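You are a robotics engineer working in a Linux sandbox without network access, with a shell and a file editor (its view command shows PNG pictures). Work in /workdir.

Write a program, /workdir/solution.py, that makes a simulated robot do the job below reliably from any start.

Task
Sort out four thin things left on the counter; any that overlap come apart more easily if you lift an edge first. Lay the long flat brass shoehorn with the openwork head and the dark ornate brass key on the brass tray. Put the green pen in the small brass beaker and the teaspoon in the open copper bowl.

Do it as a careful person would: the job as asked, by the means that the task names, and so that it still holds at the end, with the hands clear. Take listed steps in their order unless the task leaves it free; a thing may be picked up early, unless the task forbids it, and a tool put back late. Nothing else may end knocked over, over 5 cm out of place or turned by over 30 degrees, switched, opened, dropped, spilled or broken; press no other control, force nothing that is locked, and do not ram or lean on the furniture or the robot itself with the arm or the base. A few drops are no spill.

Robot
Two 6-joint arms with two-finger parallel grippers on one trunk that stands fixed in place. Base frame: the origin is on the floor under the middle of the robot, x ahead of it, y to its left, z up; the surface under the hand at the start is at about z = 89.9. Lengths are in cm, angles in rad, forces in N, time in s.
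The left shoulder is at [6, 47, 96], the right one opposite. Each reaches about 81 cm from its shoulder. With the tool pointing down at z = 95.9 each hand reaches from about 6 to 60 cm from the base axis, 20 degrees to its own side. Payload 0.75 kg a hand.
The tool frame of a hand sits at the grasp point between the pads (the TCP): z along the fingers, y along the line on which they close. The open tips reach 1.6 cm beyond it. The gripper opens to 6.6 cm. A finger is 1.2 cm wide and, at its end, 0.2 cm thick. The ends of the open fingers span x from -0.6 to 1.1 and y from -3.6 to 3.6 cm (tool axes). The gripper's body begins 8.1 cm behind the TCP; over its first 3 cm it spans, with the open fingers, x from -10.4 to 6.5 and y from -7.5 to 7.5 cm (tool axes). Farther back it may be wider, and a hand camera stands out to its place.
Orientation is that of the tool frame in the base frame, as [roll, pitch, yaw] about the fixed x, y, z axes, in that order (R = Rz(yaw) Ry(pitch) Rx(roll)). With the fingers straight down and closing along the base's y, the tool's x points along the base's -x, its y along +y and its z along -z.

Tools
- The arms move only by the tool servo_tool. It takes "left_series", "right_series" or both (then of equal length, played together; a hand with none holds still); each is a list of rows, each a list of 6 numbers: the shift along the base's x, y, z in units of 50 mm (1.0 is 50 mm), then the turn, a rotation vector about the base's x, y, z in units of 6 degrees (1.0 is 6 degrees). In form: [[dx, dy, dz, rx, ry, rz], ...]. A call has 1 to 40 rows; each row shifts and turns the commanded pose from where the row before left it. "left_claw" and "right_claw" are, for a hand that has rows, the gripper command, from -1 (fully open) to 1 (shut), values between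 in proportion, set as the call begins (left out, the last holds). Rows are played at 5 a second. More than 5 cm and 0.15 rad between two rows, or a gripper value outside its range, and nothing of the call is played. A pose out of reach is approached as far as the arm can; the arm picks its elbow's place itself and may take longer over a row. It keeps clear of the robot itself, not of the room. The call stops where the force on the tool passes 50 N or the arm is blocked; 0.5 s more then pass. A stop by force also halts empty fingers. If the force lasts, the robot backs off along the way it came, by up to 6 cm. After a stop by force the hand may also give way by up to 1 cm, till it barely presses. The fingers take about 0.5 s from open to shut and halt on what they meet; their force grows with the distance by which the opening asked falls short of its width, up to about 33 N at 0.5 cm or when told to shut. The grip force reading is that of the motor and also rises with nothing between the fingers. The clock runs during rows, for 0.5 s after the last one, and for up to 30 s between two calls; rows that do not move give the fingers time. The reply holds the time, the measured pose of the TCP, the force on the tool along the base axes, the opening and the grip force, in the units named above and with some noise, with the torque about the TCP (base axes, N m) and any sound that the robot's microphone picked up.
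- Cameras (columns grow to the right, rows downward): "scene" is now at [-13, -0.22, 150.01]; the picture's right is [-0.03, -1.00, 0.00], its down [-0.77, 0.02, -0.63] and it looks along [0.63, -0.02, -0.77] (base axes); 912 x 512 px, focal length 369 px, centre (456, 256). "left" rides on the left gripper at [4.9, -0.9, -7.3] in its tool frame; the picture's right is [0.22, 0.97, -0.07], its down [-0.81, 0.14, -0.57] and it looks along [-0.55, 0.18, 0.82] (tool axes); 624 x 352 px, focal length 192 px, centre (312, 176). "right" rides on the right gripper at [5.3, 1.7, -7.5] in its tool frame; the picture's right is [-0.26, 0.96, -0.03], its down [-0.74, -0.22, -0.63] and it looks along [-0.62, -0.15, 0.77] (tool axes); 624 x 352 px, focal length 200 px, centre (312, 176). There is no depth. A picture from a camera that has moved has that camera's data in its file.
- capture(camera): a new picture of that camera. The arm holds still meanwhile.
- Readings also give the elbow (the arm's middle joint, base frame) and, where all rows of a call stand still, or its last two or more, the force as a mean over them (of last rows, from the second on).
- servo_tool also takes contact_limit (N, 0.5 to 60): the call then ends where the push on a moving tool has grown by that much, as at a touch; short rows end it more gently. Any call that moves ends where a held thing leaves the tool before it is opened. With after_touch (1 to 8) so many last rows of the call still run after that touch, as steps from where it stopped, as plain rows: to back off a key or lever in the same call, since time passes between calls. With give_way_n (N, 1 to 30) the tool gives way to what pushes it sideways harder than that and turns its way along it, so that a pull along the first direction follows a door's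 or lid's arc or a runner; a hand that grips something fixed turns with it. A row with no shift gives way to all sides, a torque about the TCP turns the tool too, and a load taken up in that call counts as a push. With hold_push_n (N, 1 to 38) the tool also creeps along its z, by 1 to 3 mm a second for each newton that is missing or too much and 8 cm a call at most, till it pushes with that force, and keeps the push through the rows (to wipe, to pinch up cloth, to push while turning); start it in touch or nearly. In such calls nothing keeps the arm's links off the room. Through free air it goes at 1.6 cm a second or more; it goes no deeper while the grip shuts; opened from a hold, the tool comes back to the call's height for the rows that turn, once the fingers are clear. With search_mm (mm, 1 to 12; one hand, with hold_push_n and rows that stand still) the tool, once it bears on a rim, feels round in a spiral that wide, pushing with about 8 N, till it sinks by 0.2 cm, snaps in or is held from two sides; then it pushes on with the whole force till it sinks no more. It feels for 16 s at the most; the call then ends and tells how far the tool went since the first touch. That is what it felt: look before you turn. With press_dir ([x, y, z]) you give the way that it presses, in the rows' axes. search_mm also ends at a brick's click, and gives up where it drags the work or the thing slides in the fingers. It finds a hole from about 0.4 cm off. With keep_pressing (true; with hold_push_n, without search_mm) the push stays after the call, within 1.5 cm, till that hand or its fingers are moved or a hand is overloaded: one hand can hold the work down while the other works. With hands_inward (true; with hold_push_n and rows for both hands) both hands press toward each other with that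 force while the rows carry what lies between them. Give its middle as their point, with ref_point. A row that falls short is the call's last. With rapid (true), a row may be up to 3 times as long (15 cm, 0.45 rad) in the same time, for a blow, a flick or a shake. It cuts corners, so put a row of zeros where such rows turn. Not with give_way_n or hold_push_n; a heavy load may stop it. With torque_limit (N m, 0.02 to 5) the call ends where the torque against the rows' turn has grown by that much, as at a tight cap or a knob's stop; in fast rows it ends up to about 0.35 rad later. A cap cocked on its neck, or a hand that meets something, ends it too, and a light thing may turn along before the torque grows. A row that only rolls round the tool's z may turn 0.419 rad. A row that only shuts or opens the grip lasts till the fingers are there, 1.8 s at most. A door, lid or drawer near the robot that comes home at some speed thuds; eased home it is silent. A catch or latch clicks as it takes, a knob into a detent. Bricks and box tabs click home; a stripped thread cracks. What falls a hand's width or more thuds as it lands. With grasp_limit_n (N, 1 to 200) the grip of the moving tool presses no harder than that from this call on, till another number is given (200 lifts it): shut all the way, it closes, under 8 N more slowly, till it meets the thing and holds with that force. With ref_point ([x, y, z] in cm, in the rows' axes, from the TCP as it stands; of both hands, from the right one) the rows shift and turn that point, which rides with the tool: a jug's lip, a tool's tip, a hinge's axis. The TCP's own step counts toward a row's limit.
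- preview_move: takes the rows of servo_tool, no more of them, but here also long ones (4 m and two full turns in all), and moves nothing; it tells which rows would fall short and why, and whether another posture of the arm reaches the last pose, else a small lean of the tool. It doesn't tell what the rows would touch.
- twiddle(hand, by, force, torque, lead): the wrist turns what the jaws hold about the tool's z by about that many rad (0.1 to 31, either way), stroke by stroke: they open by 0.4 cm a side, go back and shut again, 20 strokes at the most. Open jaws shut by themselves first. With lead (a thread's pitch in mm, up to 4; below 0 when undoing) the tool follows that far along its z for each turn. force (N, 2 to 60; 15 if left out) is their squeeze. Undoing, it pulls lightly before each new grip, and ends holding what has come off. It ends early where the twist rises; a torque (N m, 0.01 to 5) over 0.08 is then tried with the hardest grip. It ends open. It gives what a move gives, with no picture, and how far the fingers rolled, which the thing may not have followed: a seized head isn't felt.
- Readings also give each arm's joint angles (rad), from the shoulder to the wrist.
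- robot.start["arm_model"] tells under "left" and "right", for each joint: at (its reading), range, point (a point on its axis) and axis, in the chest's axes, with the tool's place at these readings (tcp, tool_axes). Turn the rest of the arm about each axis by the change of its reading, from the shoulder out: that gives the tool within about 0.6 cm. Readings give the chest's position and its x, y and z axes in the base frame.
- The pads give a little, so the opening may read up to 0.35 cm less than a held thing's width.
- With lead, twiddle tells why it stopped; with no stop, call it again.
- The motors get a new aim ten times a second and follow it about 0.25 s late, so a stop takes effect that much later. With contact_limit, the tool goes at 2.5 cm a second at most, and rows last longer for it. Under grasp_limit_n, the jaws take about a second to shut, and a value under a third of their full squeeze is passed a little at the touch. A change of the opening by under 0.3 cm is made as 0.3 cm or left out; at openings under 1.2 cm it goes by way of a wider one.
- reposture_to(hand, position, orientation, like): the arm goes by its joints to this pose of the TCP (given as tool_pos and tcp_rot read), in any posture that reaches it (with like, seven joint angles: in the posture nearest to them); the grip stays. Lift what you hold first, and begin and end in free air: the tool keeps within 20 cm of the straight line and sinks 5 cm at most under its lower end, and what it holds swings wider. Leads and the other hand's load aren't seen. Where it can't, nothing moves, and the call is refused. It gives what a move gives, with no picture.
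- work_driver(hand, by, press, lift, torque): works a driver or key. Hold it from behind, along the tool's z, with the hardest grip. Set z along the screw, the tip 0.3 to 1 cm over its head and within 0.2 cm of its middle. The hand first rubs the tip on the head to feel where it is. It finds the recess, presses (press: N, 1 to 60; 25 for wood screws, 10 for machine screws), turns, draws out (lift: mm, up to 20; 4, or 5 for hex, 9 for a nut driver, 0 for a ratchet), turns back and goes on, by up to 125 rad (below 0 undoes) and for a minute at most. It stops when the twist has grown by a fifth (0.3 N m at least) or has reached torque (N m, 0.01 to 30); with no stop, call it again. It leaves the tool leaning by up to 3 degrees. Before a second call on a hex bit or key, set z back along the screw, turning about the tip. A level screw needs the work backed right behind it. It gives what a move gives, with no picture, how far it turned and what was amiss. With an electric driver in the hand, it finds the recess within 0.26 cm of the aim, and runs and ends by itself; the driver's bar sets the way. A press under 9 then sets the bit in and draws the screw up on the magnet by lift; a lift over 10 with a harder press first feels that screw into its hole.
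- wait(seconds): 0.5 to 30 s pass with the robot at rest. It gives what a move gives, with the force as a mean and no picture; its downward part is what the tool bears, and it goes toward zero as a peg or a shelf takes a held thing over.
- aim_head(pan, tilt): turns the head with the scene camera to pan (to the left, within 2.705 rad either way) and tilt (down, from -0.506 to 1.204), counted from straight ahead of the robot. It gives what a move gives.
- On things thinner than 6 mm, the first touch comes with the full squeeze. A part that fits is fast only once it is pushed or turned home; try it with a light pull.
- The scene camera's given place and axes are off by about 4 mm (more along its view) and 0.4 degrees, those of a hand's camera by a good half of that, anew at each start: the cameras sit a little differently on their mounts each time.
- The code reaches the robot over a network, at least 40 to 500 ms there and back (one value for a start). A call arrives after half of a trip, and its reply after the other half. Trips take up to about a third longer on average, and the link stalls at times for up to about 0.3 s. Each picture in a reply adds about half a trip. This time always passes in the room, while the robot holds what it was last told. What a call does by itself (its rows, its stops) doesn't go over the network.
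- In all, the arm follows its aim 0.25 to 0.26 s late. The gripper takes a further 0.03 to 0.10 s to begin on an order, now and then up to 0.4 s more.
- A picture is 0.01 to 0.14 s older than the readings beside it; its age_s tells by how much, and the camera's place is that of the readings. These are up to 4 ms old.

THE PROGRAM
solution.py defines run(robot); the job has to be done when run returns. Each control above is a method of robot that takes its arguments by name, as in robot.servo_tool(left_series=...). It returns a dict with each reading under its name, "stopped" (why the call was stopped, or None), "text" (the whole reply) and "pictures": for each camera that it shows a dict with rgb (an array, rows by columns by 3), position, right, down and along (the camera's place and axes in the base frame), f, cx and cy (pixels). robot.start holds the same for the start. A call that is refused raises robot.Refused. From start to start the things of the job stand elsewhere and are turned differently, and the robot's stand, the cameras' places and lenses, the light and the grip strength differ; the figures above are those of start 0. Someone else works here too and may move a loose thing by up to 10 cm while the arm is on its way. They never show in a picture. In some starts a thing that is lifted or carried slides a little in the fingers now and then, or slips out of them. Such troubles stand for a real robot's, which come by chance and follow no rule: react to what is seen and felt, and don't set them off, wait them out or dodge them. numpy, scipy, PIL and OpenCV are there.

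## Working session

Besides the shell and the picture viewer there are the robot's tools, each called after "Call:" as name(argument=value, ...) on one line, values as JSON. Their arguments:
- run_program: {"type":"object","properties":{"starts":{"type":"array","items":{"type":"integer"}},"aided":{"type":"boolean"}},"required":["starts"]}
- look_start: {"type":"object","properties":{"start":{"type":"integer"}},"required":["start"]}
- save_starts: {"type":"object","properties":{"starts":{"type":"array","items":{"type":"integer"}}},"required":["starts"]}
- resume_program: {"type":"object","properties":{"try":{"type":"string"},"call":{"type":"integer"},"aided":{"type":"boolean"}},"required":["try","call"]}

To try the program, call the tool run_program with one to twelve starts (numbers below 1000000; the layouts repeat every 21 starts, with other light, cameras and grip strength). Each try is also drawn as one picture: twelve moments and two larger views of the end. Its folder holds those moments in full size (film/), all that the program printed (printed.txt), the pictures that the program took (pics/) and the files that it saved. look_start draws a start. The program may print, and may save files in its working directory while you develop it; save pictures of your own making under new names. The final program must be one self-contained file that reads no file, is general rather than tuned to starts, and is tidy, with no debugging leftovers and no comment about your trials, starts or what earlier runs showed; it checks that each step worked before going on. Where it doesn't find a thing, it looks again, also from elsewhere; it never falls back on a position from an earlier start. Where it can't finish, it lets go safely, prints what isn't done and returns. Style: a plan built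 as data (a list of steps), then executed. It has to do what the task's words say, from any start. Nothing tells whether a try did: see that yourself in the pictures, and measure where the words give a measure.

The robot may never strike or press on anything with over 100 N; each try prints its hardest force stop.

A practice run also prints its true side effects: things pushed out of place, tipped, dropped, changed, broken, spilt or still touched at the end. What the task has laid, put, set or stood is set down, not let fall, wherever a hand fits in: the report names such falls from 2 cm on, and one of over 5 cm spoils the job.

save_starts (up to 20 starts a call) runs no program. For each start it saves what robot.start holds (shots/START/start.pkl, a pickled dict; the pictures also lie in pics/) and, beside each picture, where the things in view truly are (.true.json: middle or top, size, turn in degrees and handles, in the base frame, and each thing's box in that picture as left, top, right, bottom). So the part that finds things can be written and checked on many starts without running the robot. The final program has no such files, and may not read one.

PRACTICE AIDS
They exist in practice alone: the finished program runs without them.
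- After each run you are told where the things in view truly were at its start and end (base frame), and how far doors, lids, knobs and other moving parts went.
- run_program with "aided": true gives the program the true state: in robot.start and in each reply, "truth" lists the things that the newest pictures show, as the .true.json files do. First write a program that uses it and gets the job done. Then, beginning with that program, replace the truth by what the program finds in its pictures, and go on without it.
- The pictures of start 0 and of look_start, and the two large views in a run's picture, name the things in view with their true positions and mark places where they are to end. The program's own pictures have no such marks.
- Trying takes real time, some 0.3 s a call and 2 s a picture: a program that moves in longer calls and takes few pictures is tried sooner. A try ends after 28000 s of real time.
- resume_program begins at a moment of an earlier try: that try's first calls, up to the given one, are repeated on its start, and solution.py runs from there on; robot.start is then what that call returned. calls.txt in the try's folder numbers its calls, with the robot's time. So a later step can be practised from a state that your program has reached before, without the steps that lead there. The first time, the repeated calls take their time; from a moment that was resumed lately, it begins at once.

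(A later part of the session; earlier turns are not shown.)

View /workdir/tmp/z.png

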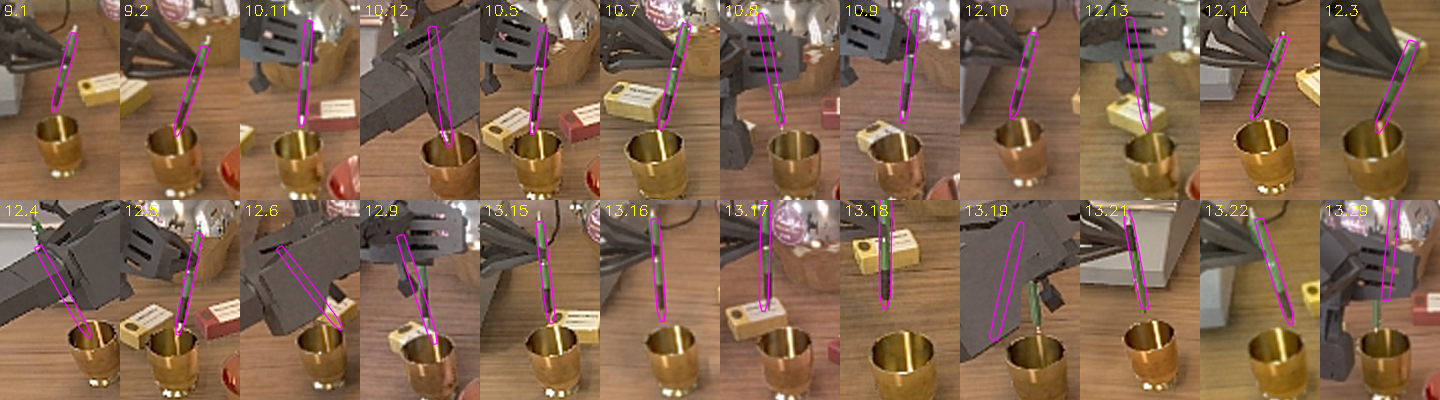

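```bash
cd /workdir && wc -l src/*.py && cat src/a_base.py src/c_arm.py
```

```text
  101 src/a_base.py
  204 src/b_vision.py
  167 src/c_arm.py
  269 src/d_plan.py
   64 src/e_aided.py
  319 src/e_job.py
   34 src/x_exp.py
   49 src/z_spy.py
 1207 total
"""Sorts a shoehorn, a key, a pen and a teaspoon onto a tray, into a beaker and into a bowl.

Lengths are in cm, angles in degrees and poses are 4 x 4 matrices in the base frame.
A thing's own frame lies on the surface under its middle, with x along its length.
"""
import copy
import re
from collections import Counter, namedtuple
from contextlib import contextmanager

import cv2
import numpy as np
from scipy.spatial.transform import Rotation

Step = namedtuple("Step", "item place")
PLAN = [
    Step("shoehorn", "tray"),
    Step("key", "tray"),
    Step("pen", "beaker"),
    Step("teaspoon", "bowl"),
]

# A place to take an item by: its x and height, the jaws' opening, and how far the fingers
# may lean along the item and cant across it without weakening the hold.
Grip = namedtuple("Grip", "x height opening lean cant")
# discs: (x, radius) of circles that cover the item; width: at its grips; height: of its axis;
# grips: the best one first.
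Item = namedtuple("Item", "discs width height grips")
ITEMS = {
    "shoehorn": Item([(-11, 1.1), (-9, 0.9), (-7, 0.7), (-5, 0.5), (-3, 0.4), (-1, 0.4), (1, 0.4),
                      (3, 0.5), (6, 2.4), (7.7, 2.4), (11, 1)], 0.7, 0.35,
                     [Grip(1.7, 0.35, 2.8, 28, 0), Grip(-0.8, 0.35, 2.8, 21, 0)]),
    "key": Item([(-4.8, 1), (-2.8, 1), (-0.7, 0.4), (2.1, 2.5), (4.4, 1.5)], 0.7, 0.3,
                [Grip(-0.5, 0.3, 2.6, 14, 0)]),
    "pen": Item([(x, 0.6) for x in np.linspace(-6.5, 6.5, 9)], 1.0, 0.5,
                [Grip(-2.6, 0.5, 3.2, 35, 0), Grip(2.6, 0.5, 3.2, 35, 0)]),
    "teaspoon": Item([(-6.5, 0.5), (-4.5, 0.5), (-2.5, 0.4), (-0.5, 0.3), (1.5, 0.3), (4, 1.4), (5.7, 1.3)],
                     0.5, 0.8, [Grip(0.3, 1.1, 2.6, 35, 28), Grip(-2.2, 0.65, 2.6, 35, 14)]),
}
# Walls of the round vessels as (radius, height), from the foot to the rim.
WALLS = {
    "beaker": [(2.3, 0.0), (2.7, 1.8), (3.1, 4.0), (3.3, 7.5)],
    "bowl": [(3.2, 0.0), (4.6, 1.0), (5.4, 3.0), (5.9, 5.0)],
}
FLOORS = {"beaker": 1.0, "bowl": 0.5, "tray": 0.4}
TRAY_HALF, TRAY_FLOOR_HALF, TRAY_HEIGHT = np.array([13.0, 9.0]), np.array([10.3, 6.2]), 1.5


class Setback(Exception):
    """An action did not work out; the step starts again from a fresh look."""


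# ---------------------------------------------------------------- geometry

def shift(x=0.0, y=0.0, z=0.0):
    offset = np.stack(np.broadcast_arrays(x, y, z), -1)
    pose = np.tile(np.eye(4), offset.shape[:-1] + (1, 1))
    pose[..., :3, 3] = offset
    return pose


def turn(axis, angle):
    angle = np.radians(angle)
    i, j = {"x": (1, 2), "y": (2, 0), "z": (0, 1)}[axis]
    pose = np.tile(np.eye(4), np.shape(angle) + (1, 1))
    pose[..., i, i] = pose[..., j, j] = np.cos(angle)
    pose[..., j, i], pose[..., i, j] = np.sin(angle), -np.sin(angle)
    return pose


def apply(pose, points):
    """Points (n x 3) as seen from outside each of the poses."""
    return np.asarray(points) @ np.swapaxes(pose[..., :3, :3], -1, -2) + pose[..., None, :3, 3]


def combinations(*values):
    return [a.ravel() for a in np.meshgrid(*values, indexing="ij")]


def heading(pose):
    return np.degrees(np.arctan2(pose[..., 1, 0], pose[..., 0, 0]))


def difference(start, end):
    """The shift and the rotation vector that lead from one pose to another."""
    rotation = Rotation.from_matrix(end[:3, :3] @ start[:3, :3].T)
    return end[:3, 3] - start[:3, 3], rotation.as_rotvec(degrees=True)


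def length(vectors):
    return np.linalg.norm(vectors, axis=-1)


def apart(first, second):
    """The distance between two poses, seen from above."""
    return length((first - second)[..., :2, 3])


def excess(value, limit):
    return np.maximum(value - limit, 0)


# ---------------------------------------------------------------- arms

DOWN = turn("y", 180)
UPPER_ARM, FOREARM, HAND, FINGERTIP, FULL_OPENING = 30.59, 30.0, 19.98, 1.6, 6.6
# The parts of the hand as balls (x, y, z, radius) in the tool frame; a finger's y is from its pad.
FINGER_BALLS = ([(0.25, 0.1, 1, 0.6)] + [(x, 0.6, -0.5, 0.75) for x in (-0.3, 0.8)]
                + [(x, y, -2, 0.85) for x in (-0.6, 1.1) for y in (0.7, 1.6)]
                + [(x, y, z, 1) for x in (-0.8, 1.2) for y in (0.8, 2.3) for z in (-3.7, -6.2)])
BODY_BALLS = [(x, y, -10.4, 2.4) for x in (-1, 1) for y in (-5.4, -1.8, 1.8, 5.4)] + [
    (5.4, 0, -7.9, 1.6), (-5, 0, -13, 2.2), (-8.3, 0, -12.3, 3), (0, 0, -15, 3.6), (0, 0, -20, 5.5)]


class Arm:
    def __init__(self, robot, side):
        self.robot, self.side, self.reading = robot, side, robot.start
        model = robot.start["arm_model"][side]
        self.shoulder = np.add(robot.start["chest position"], model["point"][1])
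        self.rest = shift(*(self.shoulder + [24, 0, 18])) @ DOWN
        self.lookout = shift(*(self.shoulder * [1, 0.3, 1] + [24, 0, 18])) @ DOWN
        self.command = self.pose
        self.camera = apply(np.linalg.inv(self.pose), [robot.start["pictures"][side]["position"]])[0]

    @property
    def pose(self):
        pose = shift(*self.reading[self.side + "_tool_pos"])
        pose[:3, :3] = Rotation.from_euler("xyz", self.reading[self.side + "_tcp_rot"]).as_matrix()
        return pose

    @property
    def height(self):
        return self.pose[2, 3]

    @property
    def sag(self):
        return self.command[2, 3] - self.height

    @property
    def opening(self):
        return self.reading[self.side + "_gripper_width"]

    @property
    def push(self):
        return self.reading[self.side + "_wrist_force"][2]

    def wrist(self, pose):
        """The wrist's place, from the shoulder."""
        return pose[..., :3, 3] - HAND * pose[..., :3, 2] - self.shoulder

    def angles(self, pose):
        """The forearm's swing and dip and the wrist's roll, bend and spin at a tool pose."""
        wrist = self.wrist(pose)
        span = length(wrist)
        swing = np.degrees(np.arctan2(wrist[..., 1], wrist[..., 0]))
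        corner = (span ** 2 + FOREARM ** 2 - UPPER_ARM ** 2) / (2 * span * FOREARM)
        dip = np.degrees(np.arccos(np.clip(corner, -1, 1)) - np.arcsin(wrist[..., 2] / span))
        m = turn("y", -dip) @ turn("z", -swing) @ pose @ turn("y", -90)
        joints = np.degrees([np.arctan2(m[..., 1, 0], -m[..., 2, 0]),
                             np.arccos(np.clip(m[..., 0, 0], -1, 1)),
                             np.arctan2(m[..., 0, 1], m[..., 0, 2])])
        return np.stack([swing, dip, *joints])

    def strain(self, pose):
        """A cost that grows toward the arm's limits and is infinite beyond them."""
        span = length(self.wrist(pose))
        _, _, roll, bend, spin = np.abs(self.angles(pose))
        within = (span < 59.5) & (span > 20) & (bend > 14) & (bend < 120) & (spin < 165) & (roll < 95)
        cost = (excess(span, 56.5) / 2) ** 2 + (excess(spin, 120) / 50) ** 2 + (excess(30, bend) / 12) ** 2
        return np.where(within, cost + (roll / 70) ** 2, np.inf)

    def within_reach(self, pose, reach=60.0):
        """The pose, drawn level toward the shoulder as far as the arm's length demands."""
        wrist = self.wrist(pose)
        share = np.sqrt(reach ** 2 - wrist[..., 2] ** 2) / length(wrist[..., :2])
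        back = wrist * np.minimum(share - 1, 0)[..., None]
        return shift(back[..., 0], back[..., 1]) @ pose

    def balls(self, opening):
        """Balls that cover the fingers, and balls that cover the rest of the hand."""
        fingers = [(x, side * (opening / 2 + y), z, r) for side in (-1, 1) for x, y, z, r in FINGER_BALLS]
        return np.array(fingers), np.array(BODY_BALLS + [(*(self.camera + [0.4, 0, -0.6]), 1.4)])

    def outline(self, pose, opening):
        """Centres and radii of balls that cover the hand and the forearm, in the base frame."""
        hand = np.concatenate(self.balls(opening))
        swing, dip = self.angles(pose)[:2]
        forearm = apply(turn("z", swing) @ turn("y", dip), np.outer(np.linspace(0, -FOREARM, 9), [1, 0, 0]))
        forearm += (self.wrist(pose) + self.shoulder)[..., None, :]
        return np.concatenate([apply(pose, hand[:, :3]), forearm], -2), np.r_[hand[:, 3], [3.6] * 9]

    def between(self, start, end, stride=3.0):
        """Poses on the straight way to a pose, turning as the wrist's joints allow."""
        first, last = self.angles(start), self.angles(end)
        way = end[:3, 3] - start[:3, 3]
        count = int(max(length(way) / stride, length(last - first) / 5)) + 1
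        share = np.arange(1, count + 1) / count
        swing, dip, roll, bend, spin = first[:, None] + np.outer(last - first, share)
        poses = (shift(*(start[:3, 3, None] + np.outer(way, share))) @ turn("z", swing) @ turn("y", dip)
                 @ turn("x", roll) @ turn("y", bend) @ turn("x", spin) @ turn("y", 90))
        return self.within_reach(poses, 60.3)

    def follow(self, poses, opening=None, pause=1):
        """Commands the poses in turn; the opening is set as the move begins."""
        moves, previous = [], self.command
        for pose in [*poses, *[poses[-1]] * pause]:
            offset, rotation = difference(previous, pose)
            parts = int(max(length(offset) / 4.5, length(rotation) / 8)) + 1
            moves += [((np.r_[offset / 5, rotation / 6] / parts).tolist(), pose)] * parts
            previous = pose
        grip = {} if opening is None else {self.side + "_claw": float(1 - 2 * opening / FULL_OPENING)}
        for first in range(0, len(moves), 40):
            rows, reached = zip(*moves[first:first + 40])
            try:
                self.reading = self.robot.servo_tool(**{self.side + "_series": list(rows)}, **grip)
            except self.robot.Refused as refusal:
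                raise Setback(f"a move was refused: {refusal}") from refusal
            self.command = reached[-1]
            shortfall = max(map(float, re.findall(r"short by ([\d.]+) cm", self.reading["text"])), default=0)
            if self.reading["stopped"] or shortfall > 0.5:
                self.command = self.pose
                raise Setback(self.reading["stopped"] or "a pose was out of reach")

    def move(self, pose, opening=None, stride=2.0):
        self.follow(self.between(self.command, pose, stride), opening)

    def set_opening(self, opening):
        self.follow([self.command], opening, pause=3)

    def aim(self, pose, height):
        """Commands this height over the pose, making up for how far the soft joints leave the tool aside."""
        trail = self.command[:2, 3] - self.pose[:2, 3]
        self.move(shift(*np.clip(trail, -0.8, 0.8), height - pose[2, 3]) @ pose, stride=0.5)

    def heave(self, rise):
        """Commands the tool higher by the shoulder alone, so that it doesn't scrape while that joint sticks."""
        reach = self.command[:3, 3] - self.shoulder
        hinge = shift(*self.shoulder) @ turn("z", self.angles(self.command)[0])
        angle = np.degrees(rise / (reach @ hinge[:3, 0]))
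        self.follow(hinge @ turn("y", -angle * np.linspace(0, 1, 5)[1:]) @ np.linalg.inv(hinge) @ self.command)

    def lift_off(self, rise):
        wanted = self.height + rise
        for _ in range(5):
            if self.height < wanted - 0.4:
                self.heave(wanted - self.height + max(0.5 - self.sag, 0))

    def rise_to(self, pose):
        """Goes to a pose and commands it higher for as long as the arm sags below it."""
        self.aim(pose, pose[2, 3] + max(self.sag, 0))
        for _ in range(4):
            missing = pose[2, 3] - self.height
            if missing < 0.5:
                return
            self.aim(pose, self.command[2, 3] + missing + 0.3)

    def lower_to(self, pose, reserve=0.0):
        """Lowers the tool to a pose and at most the reserve beyond; tells whether it met something."""
        heights = [self.height]
        while self.height > pose[2, 3] - reserve + 0.15:
            step = np.clip(0.7 * (self.height - pose[2, 3] - reserve), 0.3 + 0.2 * max(self.sag, 0), 2.5)
            self.aim(pose, self.command[2, 3] - step)
            heights.append(self.height)
            stalled = len(heights) > 2 and heights[-3] - self.height < 0.15
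            plain = self.push > 15 or (not reserve and self.height < pose[2, 3] + 1)
            if self.sag < (-2.0 if not stalled else -0.5 if plain else -1.2):
                return True
        return False
```

```bash
cd /workdir && cat src/b_vision.py
```

```text
# ---------------------------------------------------------------- vision

# How a material stands out from its surroundings: weights on lightness, greenness and warmth.
BRASS, DARK, GREEN, BLACK, STEEL = (-0.7, 9, 9), (-2.6, 2.5, 1), (0, 1.8, -1), (-1.5, -1, -2.2), (0.3, -2.5, -4)
TARNISH, GOLD, COPPER, LIT, BRASS_ON_BRASS = (0, 12, 0), (-0.2, 3, 1.8), (0, -2, 3), (3, 0, 0), (-5, -4, 8)

# One half of each thing's outline as (x, y, z, material of the stretch that ends there).
# For the round vessels x points away from the camera.
OUTLINES = {
    "shoehorn": [(-12, 0, 0.3, None), (-11.8, 0.8, 0.4, BRASS), (-11.1, 1.13, 0.4, BRASS), (-4.5, 0.38, 0.35, BRASS),
                 (3.5, 0.38, 0.35, BRASS), (4.6, 1.7, 0.35, BRASS), (6.1, 2.4, 0.35, BRASS), (7.7, 2.4, 0.35, BRASS),
                 (9.2, 1.7, 0.35, BRASS), (10, 0.7, 0.35, BRASS)],
    "key": [(-5.8, 0, 0.3, None), (-5.5, 0.75, 0.3, BRASS), (-4.75, 1.05, 0.3, BRASS), (-4, 0.75, 0.3, BRASS),
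            (-3.7, 0.32, 0.3, None), (1.1, 0.36, 0.3, DARK), (1.1, 1.6, 0.3, DARK), (1.7, 2.5, 0.3, DARK),
            (2.6, 2.5, 0.3, DARK), (3.2, 1.7, 0.3, DARK), (3.6, 1.2, 0.3, None), (4.5, 1.55, 0.3, DARK),
            (5.4, 1.1, 0.3, DARK), (5.8, 0, 0.3, DARK)],
    "pen": [(-6.3, 0, 0.5, None), (-6.2, 0.42, 0.5, GREEN), (-3, 0.52, 0.5, GREEN), (1.75, 0.52, 0.5, GREEN),
            (5.15, 0.5, 0.5, BLACK), (6.6, 0.2, 0.5, STEEL)],
    "teaspoon": [(-7, 0, 0.1, None), (-6.6, 0.38, 0.1, STEEL), (-1.9, 0.32, 0.6, STEEL), (2.4, 0.25, 1.2, STEEL),
                 (3.2, 1, 1.1, STEEL), (4.5, 1.42, 1.1, STEEL), (6.2, 1, 1.2, STEEL), (7, 0, 1.2, STEEL)],
    "tray": [(-13, 0, 0.9, None), (-13, 8.2, 0.9, TARNISH), (-12.2, 9, 0.9, None), (12.2, 9, 0.9, TARNISH),
             (13, 8.2, 0.9, None), (13, 0, 0.9, TARNISH)],
    "beaker": [(-2.5, 0, 1, None), (-1.9, 1.7, 1, GOLD), (-0.7, 2.6, 2, GOLD), (-0.2, 3.2, 7.5, GOLD),
               (2.2, 2.4, 7.5, GOLD), (3.3, 0, 7.5, GOLD)],
    "bowl": [(-5.2, 0, 0.5, None), (-4.5, 2.7, 0.5, COPPER), (-3.2, 4.6, 1.5, COPPER), (-1.9, 5.7, 5, COPPER),
             (1.4, 5.4, 5, COPPER), (3.9, 3.4, 5, COPPER), (5, 0, 5, COPPER)],
    "counter edge": [(0, 0, 0, None), (0, 36, 0, LIT)],
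}
OUTLINES["shoehorn on tray"] = [(x, y, z, BRASS_ON_BRASS) for x, y, z, _ in OUTLINES["shoehorn"]]
LANDMARKS = ["counter edge", "beaker", "bowl", "tray"]
# The corners of a finger in the tool frame, y from its pad.
FINGER_CORNERS = np.array([(x, y, z) for back, front, thickness, z in
                           [(-0.5, 0.9, 0.2, 1.6), (-1.6, 2, 3.7, -3.2), (-1.7, 2.1, 4, -5), (-1.6, 2, 3.2, -7)]
                           for x in (back, front) for y in (0, thickness)])

Match = namedtuple("Match", "score pose")


def best(matches):
    return max(matches, key=lambda match: match.score)


def probes(name, margin):
    """Points just inside and outside both sides of an outline (n x 4 x 3), and their materials."""
    spacing, depth = (1.2, margin) if name in LANDMARKS else (0.8, 0.25)
    points, materials = [], []
    for start, end in zip(OUTLINES[name], OUTLINES[name][1:]):
        if end[3] is None:
            continue
        way = np.subtract(end[:3], start[:3])
        normal = np.array([-way[1], way[0] + way[2], 0]) / np.hypot(way[1], way[0] + way[2])
        count = int(length(way) / spacing + 1.5)
        for share in (np.arange(count) + 0.5) / count:
            edge = start[:3] + share * way
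            pair = np.array([edge - depth * normal, edge + margin * normal])
            points.append([*pair, *(pair * [1, -1, 1])])
            materials.append(end[3])
    return np.array(points), np.array(materials, np.float32)


def evidence(inside_left, outside_left, inside_right, outside_right):
    """How much the contrasts on the two sides speak for a thing being there; 0 where they are hidden."""
    left, right = inside_left - outside_left, inside_right - outside_right
    both = 0.7 * np.tanh(np.fmin(left, right)) + 0.3 * np.tanh(np.fmax(left, right)) - 0.25
    return np.nan_to_num(np.where(np.isnan(left + right), both / 2, both))


class View:
    """A picture as lightness, greenness and warmth, with NaN where the robot is in the way."""

    def __init__(self, picture, offset=0.0):
        self.position, self.focus = np.add(picture["position"], offset), picture["f"]
        self.axes = np.array([picture["right"], picture["down"], picture["along"]])
        self.centre = np.array([picture["cx"], picture["cy"]]) - 0.5
        logs = np.log(cv2.GaussianBlur(np.float32(picture["rgb"]), (0, 0), 0.7) + 8)
        self.cues = logs @ np.float32([[1 / 3, 1 / 3, 1 / 3], [-1, 2, -1], [1, 0, -1]]).T

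    def project(self, points):
        local = (points - self.position) @ self.axes.T
        return self.centre + self.focus * local[..., :2] / np.maximum(local[..., 2:], 0.1)

    def hide(self, corners):
        cv2.fillConvexPoly(self.cues, cv2.convexHull(np.int32(self.project(corners))), (np.nan,) * 3)

    def hide_fingers(self, arm):
        for side in (-1, 1):
            self.hide(apply(arm.pose, (FINGER_CORNERS + [0, arm.opening / 2 - 0.1, 0]) * [1, side, 1]))

    def hide_balls(self, centres, radii):
        directions = np.column_stack(combinations([-1, -0.35, 0.35, 1], [-1, 0, 1], [-1, 0, 1]))
        for centre, radius in zip(centres, radii):
            self.hide(centre + radius * directions / length(directions)[:, None])

    def sample(self, points):
        pixels = np.float32(self.project(points)).reshape(len(points), -1, 2)
        return cv2.remap(self.cues, pixels, None, cv2.INTER_LINEAR, borderValue=(np.nan,) * 3).reshape(points.shape)

    def margin(self, name, pose):
        """How far from an edge the blur has faded."""
        return (0.3 if name in LANDMARKS else 0.15) + 1.7 * length(pose[:3, 3] - self.position) / self.focus

    def scores(self, name, poses):
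        points, materials = probes(name, self.margin(name, poses[0]))
        cues = self.sample(apply(poses, points.reshape(-1, 3))).reshape(len(poses), -1, 4, 3)
        return evidence(*np.einsum("nmkc,mc->knm", cues, materials)).mean(-1)

    def search(self, name, middle, reach, yaws, cell, **fit):
        """The best match of a thing lying level, on a grid round the middle (a pose)."""
        points, materials = probes(name, self.margin(name, middle))
        border = int(length(points[..., :2]).max() / cell) + 2
        half = np.int32(np.divide(reach, cell))
        x, y = np.meshgrid(*[cell * np.arange(-n, n + 1) for n in half + border], indexing="ij")
        layers = {z: self.sample(apply(middle, np.dstack([x, y, np.full_like(x, z)])))
                  for z in set(np.round(points[:, 0, 2] * 4) / 4)}
        maps = [layers[np.round(probe[0, 2] * 4) / 4] @ material for probe, material in zip(points, materials)]
        matches = []
        for yaw in yaws:
            cells = np.int32(np.round(apply(turn("z", yaw), points)[..., :2] / cell)) + border
            total = 0
            for cue, probe in zip(maps, cells):
                total += evidence(*[cue[i:i + 2 * half[0] + 1, j:j + 2 * half[1] + 1] for i, j in probe])
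            place = cell * (np.unravel_index(total.argmax(), total.shape) - half)
            matches.append(Match(total.max() / len(points), middle @ shift(*place) @ turn("z", yaw)))
        distinct = []
        for _, pose in sorted(matches, key=lambda match: -match.score):
            if all(length((pose - other) @ [12, 0, 0, 1]) > 2 for other in distinct):
                distinct.append(pose)
        return best(self.refine(name, pose, **fit) for pose in distinct[:4])

    def refine(self, name, pose, spread=(0.3, 0.3, 0, 0, 0, 3), pivot=0.0):
        """Fits the outline closely. The spread is the likely shift and turn along x, y and z about the pivot."""
        random = np.random.default_rng(0)
        mean, width = np.zeros(7), np.ones(7)
        for _ in range(12):
            trials = mean + width * random.standard_normal((300, 7))
            trials[0] = mean
            x, y, z, roll, pitch, yaw, growth = (trials * [*spread, 0.025]).T
            poses = pose @ shift(x + pivot, y, z) @ turn("z", yaw) @ turn("y", pitch) @ turn("x", roll)
            sizes = np.eye(4) + growth[:, None, None] * np.diag([1, 1, 1, 0])
            scores = self.scores(name, poses @ sizes @ shift(-pivot))
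            elite = trials[np.argsort(0.004 * (trials ** 2).sum(1) - scores)[:30]]
            mean, width = elite.mean(0), 0.4 * width + 0.6 * elite.std(0)
        return Match(scores[0], poses[0] @ shift(-pivot))

    def find(self, name, level):
        """The best match within the arms' reach."""
        if name == "counter edge":
            return self.search(name, shift(29, 0, level), (10, 0), np.arange(-30, 30, 0.5), 0.3)
        if name == "tray":
            return self.search(name, shift(56, 0, level), (25, 46), np.arange(0, 180, 4), 0.5)
        if name in WALLS:
            return self.search(name, shift(54, 0, level), (23, 46), [-15, 0, 15, 30], 0.4)
        return self.search(name, shift(45, 0, level), (25, 48), np.arange(0, 360, 4), 0.3)

    def find_around(self, name, middle):
        return self.search(name, middle, (12, 12), np.arange(0, 360, 3), 0.25)

    def find_on_tray(self, name, tray):
        name = "shoehorn on tray" if name == "shoehorn" else name
        return self.search(name, tray @ shift(z=FLOORS["tray"]), TRAY_FLOOR_HALF, np.arange(0, 360, 2), 0.2)

    def find_close(self, name, pose, reach, pivot):
        """The best match in a close view of an item that should be near this pose."""
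        return best(self.search(look, pose, reach, np.arange(-16, 17, 2), 0.15, spread=(0.6, 0.25, 0.1, 0, 3, 2),
                                pivot=pivot) for look in OUTLINES if look.startswith(name))

    def facing(self, name, axes):
        """Poses of an item that lies along the x of these poses and shows the camera its outline."""
        camera = apply(np.linalg.inv(axes), [self.position])[..., 0, :]
        return axes @ turn("x", np.degrees(np.arctan2(-camera[..., 1], camera[..., 2]))) @ shift(z=-ITEMS[name].height)

    def find_held(self, name, pose):
        middle = self.facing(name, pose @ shift(z=ITEMS[name].height))
        return self.search(name, middle, (2.5, 3), np.arange(-24, 25, 2), 0.15)

    def find_in_vessel(self, name, vessel, vessel_pose):
        """The best match of an item that stands on a vessel's floor and leans on its rim."""
        radius, height = WALLS[vessel][-1]
        foot, aside, yaw, end = combinations(np.arange(0.6 - radius, 2.1, 0.5), np.arange(-2, 2.1, 0.4),
                                             np.arange(0, 360, 4), [0, 180])
        tilt = np.degrees(np.arctan2(height - FLOORS[vessel], radius - 0.5 - foot))
        poses = (vessel_pose @ turn("z", yaw) @ shift(foot, aside, FLOORS[vessel]) @ turn("y", -tilt)
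                 @ shift(7) @ turn("z", end))
        camera = apply(np.linalg.inv(poses), [self.position])[:, 0]
        poses = self.facing(name, poses)
        scores = np.concatenate([self.scores(name, batch) for batch in np.array_split(poses, 20)])
        scores *= length(camera[:, 1:]) / length(camera)
        return Match(scores.max(), poses[scores.argmax()])

    def hide_thing(self, name, pose):
        """Keeps what has been found from being taken for something else; of the tray, only its rim."""
        if name == "counter edge":
            self.hide(apply(pose, [(x, y, 0) for x in (-4, 0) for y in (-60, 60)]))
            return
        half = np.array([point[:3] for point in OUTLINES[name]], float)
        for stretch in np.stack([half[:-1], half[1:]], 1):
            if name == "tray":
                band = np.r_[stretch * [0.82, 0.68, 1], stretch * [1.02, 1.03, 1]]
                self.hide(apply(pose, band))
                self.hide(apply(pose, band * [1, -1, 1]))
            else:
                self.hide(apply(pose, np.r_[stretch, stretch * [1, -1, 1]]))
```

```bash
cd /workdir && cat src/d_plan.py
```

```text
# ---------------------------------------------------------------- planning

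def item_balls(name):
    """Balls that cover an item, in its own frame."""
    return np.array([(x, 0, ITEMS[name].height, r) for x, r in ITEMS[name].discs])


def wall_distance(wall, radius, height):
    distance = np.inf
    for (r0, h0), (r1, h1) in zip(wall, wall[1:]):
        dr, dh = r1 - r0, h1 - h0
        share = np.clip(((radius - r0) * dr + (height - h0) * dh) / (dr * dr + dh * dh), 0, 1)
        distance = np.minimum(distance, np.hypot(radius - r0 - share * dr, height - h0 - share * dh))
    return distance


class World:
    """Where things were last seen."""

    def __init__(self, level, viewpoint):
        self.level, self.viewpoint = level, np.asarray(viewpoint)
        self.poses = {}
        self.filled = set()
        self.ground = np.zeros((0, 2))

    def relocate(self, place, pose):
        """Notes that a place was moved; the tray takes along what lies on it."""
        old, self.poses[place] = self.poses[place], pose
        motion = min(pose @ turn("z", [0, 180]) @ np.linalg.inv(old), key=lambda motion: abs(heading(motion)))
        for name in ITEMS.keys() & self.poses.keys():
            if place == "tray" and lies_on_tray(name, self.poses[name], old):
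                self.poses[name] = motion @ self.poses[name]

    def distance(self, points):
        """How far points are from the vessels and from what sticks out of them."""
        height, distance = points[..., 2] - self.level, np.full(points.shape[:-1], np.inf)
        for name, wall in WALLS.items():
            if name in self.poses:
                if name in self.filled:
                    wall = wall + [{"beaker": (7, 12.5), "bowl": (9, 7)}[name]]
                radius = length(points[..., :2] - self.poses[name][:2, 3])
                distance = np.minimum(distance, wall_distance(wall, radius, height))
        return distance

    def clearance(self, arm, poses, opening):
        """The room left round the fingers and round the rest of the hand, at each tool pose."""
        fingers, body = arm.balls(opening)
        points = apply(poses, body[:, :3])
        room = np.minimum(self.distance(points), points[..., 2] - self.level - TRAY_HEIGHT)
        return ((self.distance(apply(poses, fingers[:, :3])) - fingers[:, 3]).min(-1),
                (room - body[:, 3]).min(-1))

    def gap(self, points, ignore=None):
        """How far points are from the items, seen from above."""
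        gap = np.full(points.shape[:-1], np.inf)
        for name in ITEMS.keys() & self.poses.keys() - {ignore}:
            balls = item_balls(name)
            for centre, radius in zip(apply(self.poses[name], balls[:, :3]), balls[:, 3]):
                gap = np.minimum(gap, length(points[..., :2] - centre[:2]) - radius)
        return gap

    def beyond_tray(self, points):
        if "tray" not in self.poses:
            return np.full(points.shape[:-1], np.inf)
        return (np.abs(apply(np.linalg.inv(self.poses["tray"]), points)[..., :2]) - TRAY_HALF).max(-1)

    def room(self, points, ignore=None):
        """How far points on the counter are from everything on it."""
        room = np.min([self.gap(points, ignore), self.distance(points) - 2, self.beyond_tray(points)], 0)
        if "counter edge" in self.poses:
            room = np.minimum(room, apply(np.linalg.inv(self.poses["counter edge"]), points)[..., 0])
        return room

    def mark_ground(self):
        """Notes grid points that lie between the things, and so on the counter."""
        if len(self.poses) < 3:
            raise Setback("too little of the counter is to be seen")
        hull = cv2.convexHull(np.float32([pose[:2, 3] for pose in self.poses.values()]))
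        grid = zip(*combinations(np.arange(20.0, 58, 4), np.arange(-60.0, 60, 5)))
        self.ground = np.array([point for point in grid if cv2.pointPolygonTest(hull, point, True) > -3])


# Ways to set an item down: its poses, their costs and the offsets from which it is lowered.
Spots = namedtuple("Spots", "place poses costs entries")
Route = namedtuple("Route", "cost arm grip grasp place spot entry")


def grasps(grip):
    """Tool poses in an item's frame, with the fingertips on the surface, and their costs."""
    flip, lean, cant = combinations([0, 180], *[np.arange(-most, most + 1, 7) for most in (grip.lean, grip.cant)])
    corner = 0.6 * np.sin(np.radians(lean))
    depth = (grip.height - grip.opening / 2 * np.sin(np.radians(np.abs(cant)))) / np.cos(np.radians(cant))
    poses = (shift(grip.x, 0, grip.height) @ turn("z", flip) @ turn("x", cant)
             @ shift(-corner, 0, np.abs(corner) - depth) @ turn("y", lean) @ DOWN @ shift(-0.25, 0, -FINGERTIP))
    return poses, 3 * (lean / grip.lean) ** 2 + (cant / 11) ** 2


def footing_cost(world, name, grip):
    """The cost of setting the fingertips down close to another item or to the tray's rim."""
    tips = apply(world.poses[name], [(grip.x + x, y * grip.opening / 2, 0) for x in (-0.6, 0.6) for y in (-1, 0, 1)])
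    rim = np.abs(world.beyond_tray(tips) + 1) - 1
    return 3 * excess(0.6, np.minimum(world.gap(tips, name), rim).min())


def tray_overhang(name, poses, tray):
    """How far an item reaches beyond the tray's flat floor."""
    balls = item_balls(name)
    points = apply(np.linalg.inv(tray) @ poses, balls[:, :3])
    return (np.abs(points[..., :2]) + balls[:, 3:] - TRAY_FLOOR_HALF).max((-1, -2))


def lies_on_tray(name, pose, tray):
    return tray_overhang(name, pose, tray) < (TRAY_HALF - TRAY_FLOOR_HALF).min() + 0.7


def tray_spots(world, name, grip):
    x, y, yaw = combinations(np.arange(-7, 7.1, 0.5), np.arange(-4, 4.1, 0.5), np.arange(0, 360, 5))
    poses = world.poses["tray"] @ shift(x, y, FLOORS["tray"]) @ turn("z", yaw)
    overhang, balls = tray_overhang(name, poses, world.poses["tray"]), item_balls(name)
    gap = (world.gap(apply(poses, balls[:, :3]), name) - balls[:, 3]).min(-1)
    costs = (excess(overhang, -0.3) / 0.7) ** 2 + (excess(2.0, gap) / 0.7) ** 2
    best = [np.flatnonzero(yaw == angle)[costs[yaw == angle].argmin()] for angle in np.unique(yaw)]
    pitches = [-10, 0, 10] if name == "key" else [0]
    index, roll, pitch = combinations([i for i in best if overhang[i] < 1.9], np.arange(-24, 25, 8), pitches)
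    tilted = turn("y", pitch) @ turn("x", roll)
    lowest = (apply(tilted, balls[:, :3] * [1, 0, 0])[..., 2] - np.abs(tilted[:, 2, 1:2]) * balls[:, 3]).min(-1)
    return Spots("tray", poses[index] @ shift(z=-lowest) @ tilted,
                 costs[index] - costs.min() + (roll / 18) ** 2 + (pitch / 12) ** 2,
                 np.tile([0, 0, 3.5], (len(index), 1)))


def beaker_spots(world, name, grip):
    """The pen stands nearly upright on the end that is farther from the fingers."""
    yaw, tilt, roll = combinations(np.arange(0, 360, 15), [5, 12, 19], np.arange(-180, 180, 30))
    base = world.poses["beaker"] @ turn("z", yaw)
    aside = 3.0 * np.tan(np.radians(tilt))
    poses = (base @ shift(aside, 0, FLOORS["beaker"] + 0.3) @ turn("y", 90 - tilt) @ turn("x", roll)
             @ shift(-7.1, 0, -ITEMS[name].height) @ turn("z", 180 * (grip.x > 0)))
    costs = (roll / 70) ** 2 + (tilt / 13) ** 2
    return Spots("beaker", poses, costs, [0, 0, 8.5] - aside[:, None] * base[:, :3, 0])


def bowl_spots(world, name, grip):
    """The spoon's scoop is on the bowl's floor and its handle slants up over the rim."""
    yaw, tilt, roll = combinations(np.arange(0, 360, 15), [36, 44, 52, 60], np.arange(-60, 61, 15))
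    base = world.poses["bowl"] @ turn("z", yaw)
    scoop = np.hypot(2.3 * np.sin(np.radians(tilt)), np.cos(np.radians(tilt)))
    poses = (base @ shift(tilt / 27, 0, FLOORS["bowl"] + scoop) @ turn("y", tilt) @ turn("x", roll)
             @ shift(-4.7, 0, -1))
    return Spots("bowl", poses, (roll / 40) ** 2 + ((tilt - 36) / 14) ** 2, np.tile([0, 0, 6.0], (len(yaw), 1)))


HOVER = np.array([0, 0, 3.0])


def tool_costs(world, arm, poses, entries, opening):
    """The cost of working at each tool pose and of coming in to it; infinite where it can't be done."""
    raised = poses.copy()
    raised[..., :3, 3] += entries
    costs = np.where(length(arm.wrist(raised)) < 60, 0.0, np.inf)
    near = np.isfinite(costs)
    costs[near] = np.maximum(arm.strain(poses[near]), arm.strain(raised[near]))
    near = np.isfinite(costs)
    fingers, body = world.clearance(arm, poses[near], opening)
    costs[near] += np.where((fingers > 0.2) & (body > 0.6),
                            (excess(1.6, fingers) / 0.6) ** 2 + (excess(2.5, body) / 0.9) ** 2, np.inf)
    return costs


def hidden_share(world, arm, poses, vessel):
    """How much of a vessel the arm hides from the scene camera, at each tool pose."""
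    radius, height = WALLS[vessel][-1]
    marks = [(0, 0, height), (-radius, 0, height / 3), (0, radius, height / 2), (0, -radius, height / 2)]
    rays = world.poses[vessel][:3, 3] + marks - world.viewpoint
    centres, radii = arm.outline(poses, 1)
    centres -= world.viewpoint
    aside = (centres ** 2).sum(-1, keepdims=True) - (centres @ rays.T / length(rays)) ** 2
    return (aside < radii[:, None] ** 2).any(-2).mean(-1)


def release_opening(name):
    return ITEMS[name].width + 1.2


def spot_costs(world, arm, name, spots, grasp_poses):
    """A table of costs: a row for each spot, a column for each grasp."""
    poses = spots.poses[:, None] @ grasp_poses
    costs = spots.costs[:, None] + tool_costs(world, arm, poses, spots.entries[:, None], release_opening(name))
    if spots.place in WALLS:
        i, j = np.nonzero(np.isfinite(costs))
        costs[i, j] += 4 * hidden_share(world, arm, shift(*spots.entries[i].T) @ poses[i, j], spots.place) ** 2
    return costs


def counter_spots(world, name, grip=None):
    """Free places on the counter where an item can wait for a better grasp or for the other hand."""
    index, yaw = combinations(np.arange(len(world.ground)), np.arange(0, 360, 30))
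    poses = shift(*world.ground[index].T, world.level) @ turn("z", yaw)
    balls = item_balls(name)
    room = (world.room(apply(poses, balls[:, :3]), name) - balls[:, 3]).min(-1)
    return Spots("counter", poses[room > 2], excess(4, room[room > 2]), np.tile(HOVER, ((room > 2).sum(), 1)))


SPOTS = {"tray": tray_spots, "beaker": beaker_spots, "bowl": bowl_spots, "counter": counter_spots}


def plan_route(world, arms, step, failed, detour_cost=9.0):
    """The best hand, grasp and spot for a step, by way of the counter if no hand can do it at once.

    Grasps like the failed ones cost more.
    """
    name, routes, ways = step.item, [], []
    stops = counter_spots(world, name)
    onward = np.full(len(stops.poses), np.inf)
    for arm in arms:
        for rank, grip in enumerate(ITEMS[name].grips):
            poses, costs = grasps(grip)
            costs = costs + rank + sum(2 * np.exp(-length(length(poses - grasp)) ** 2) for grasp in failed)
            spots = SPOTS[step.place](world, name, grip)
            take = (costs + tool_costs(world, arm, world.poses[name] @ poses, HOVER, grip.opening)
                    + footing_cost(world, name, grip))
            put, stop = (spot_costs(world, arm, name, where, poses) for where in (spots, stops))
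            onward = np.minimum(onward, (stop + costs + put.min(0)).min(1) + detour_cost)
            ways.append((arm, grip, poses, take, spots, put, stop))
    for arm, grip, poses, take, spots, put, stop in ways:
        for where, total in ((spots, take + put), (stops, take + stop + onward[:, None])):
            if np.isfinite(total).any():
                i, j = np.unravel_index(total.argmin(), total.shape)
                routes.append(Route(total[i, j], arm, grip, poses[j], where.place, where.poses[i], where.entries[i]))
    if not routes:
        raise Setback("no hand can reach it and take it there")
    return min(routes, key=lambda route: route.cost)


def plan_spot(world, route, name, place):
    """The route with the best spot for its grasp, rather one like the spot that it has."""
    spots = SPOTS[place](world, name, route.grip)
    costs = spot_costs(world, route.arm, name, spots, route.grasp[None])[:, 0]
    if not np.isfinite(costs).any():
        raise Setback(f"the {place} can't be reached with this grasp")
    change = (spots.poses - route.spot)[:, :3]
    i = (costs + 0.4 * length(length(change[..., :3])) + 0.02 * length(change[..., 3])).argmin()
    return route._replace(cost=costs[i], place=place, spot=spots.poses[i], entry=spots.entries[i])


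def plan_path(world, arm, goal, opening, load=None):
    """The lowest way to the goal on which the hand and its load (balls in the tool frame) stay clear."""
    start, paths = arm.command, []
    low, high = sorted([start[2, 3], goal[2, 3]])
    for height in [low, (low + high) / 2, *(high + np.arange(0, 16, 3))]:
        corners = [arm.within_reach(shift(z=height - pose[2, 3]) @ pose, 59)
                   for pose in (start, goal) if height > pose[2, 3]]
        stations = [start, *corners, goal]
        legs = list(zip(stations, stations[1:]))
        fine = np.concatenate([[start], *[arm.between(a, b, 1.0) for a, b in legs]])
        room = np.minimum(*world.clearance(arm, fine, opening))
        if load is not None:
            points = apply(fine, load[:, :3])
            free = np.minimum(world.distance(points) - load[:, 3], points[..., 2] - world.level - 1)
            room = np.minimum(room, free.min(-1))
        along = np.r_[0, np.cumsum(length(np.diff(fine[:, :3, 3], axis=0)))]
        wanted = np.minimum(np.minimum(room[0] + 0.1 * along, room[-1] + 0.1 * (along[-1] - along)), 2.8)
        lack = (wanted - room).max() + excess(arm.angles(fine)[3].max(), 124)
        paths.append((max(lack, 0.3), np.concatenate([arm.between(a, b) for a, b in legs])))
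        if lack <= 0.3:
            break
    return min(paths, key=lambda path: path[0])[1]
```

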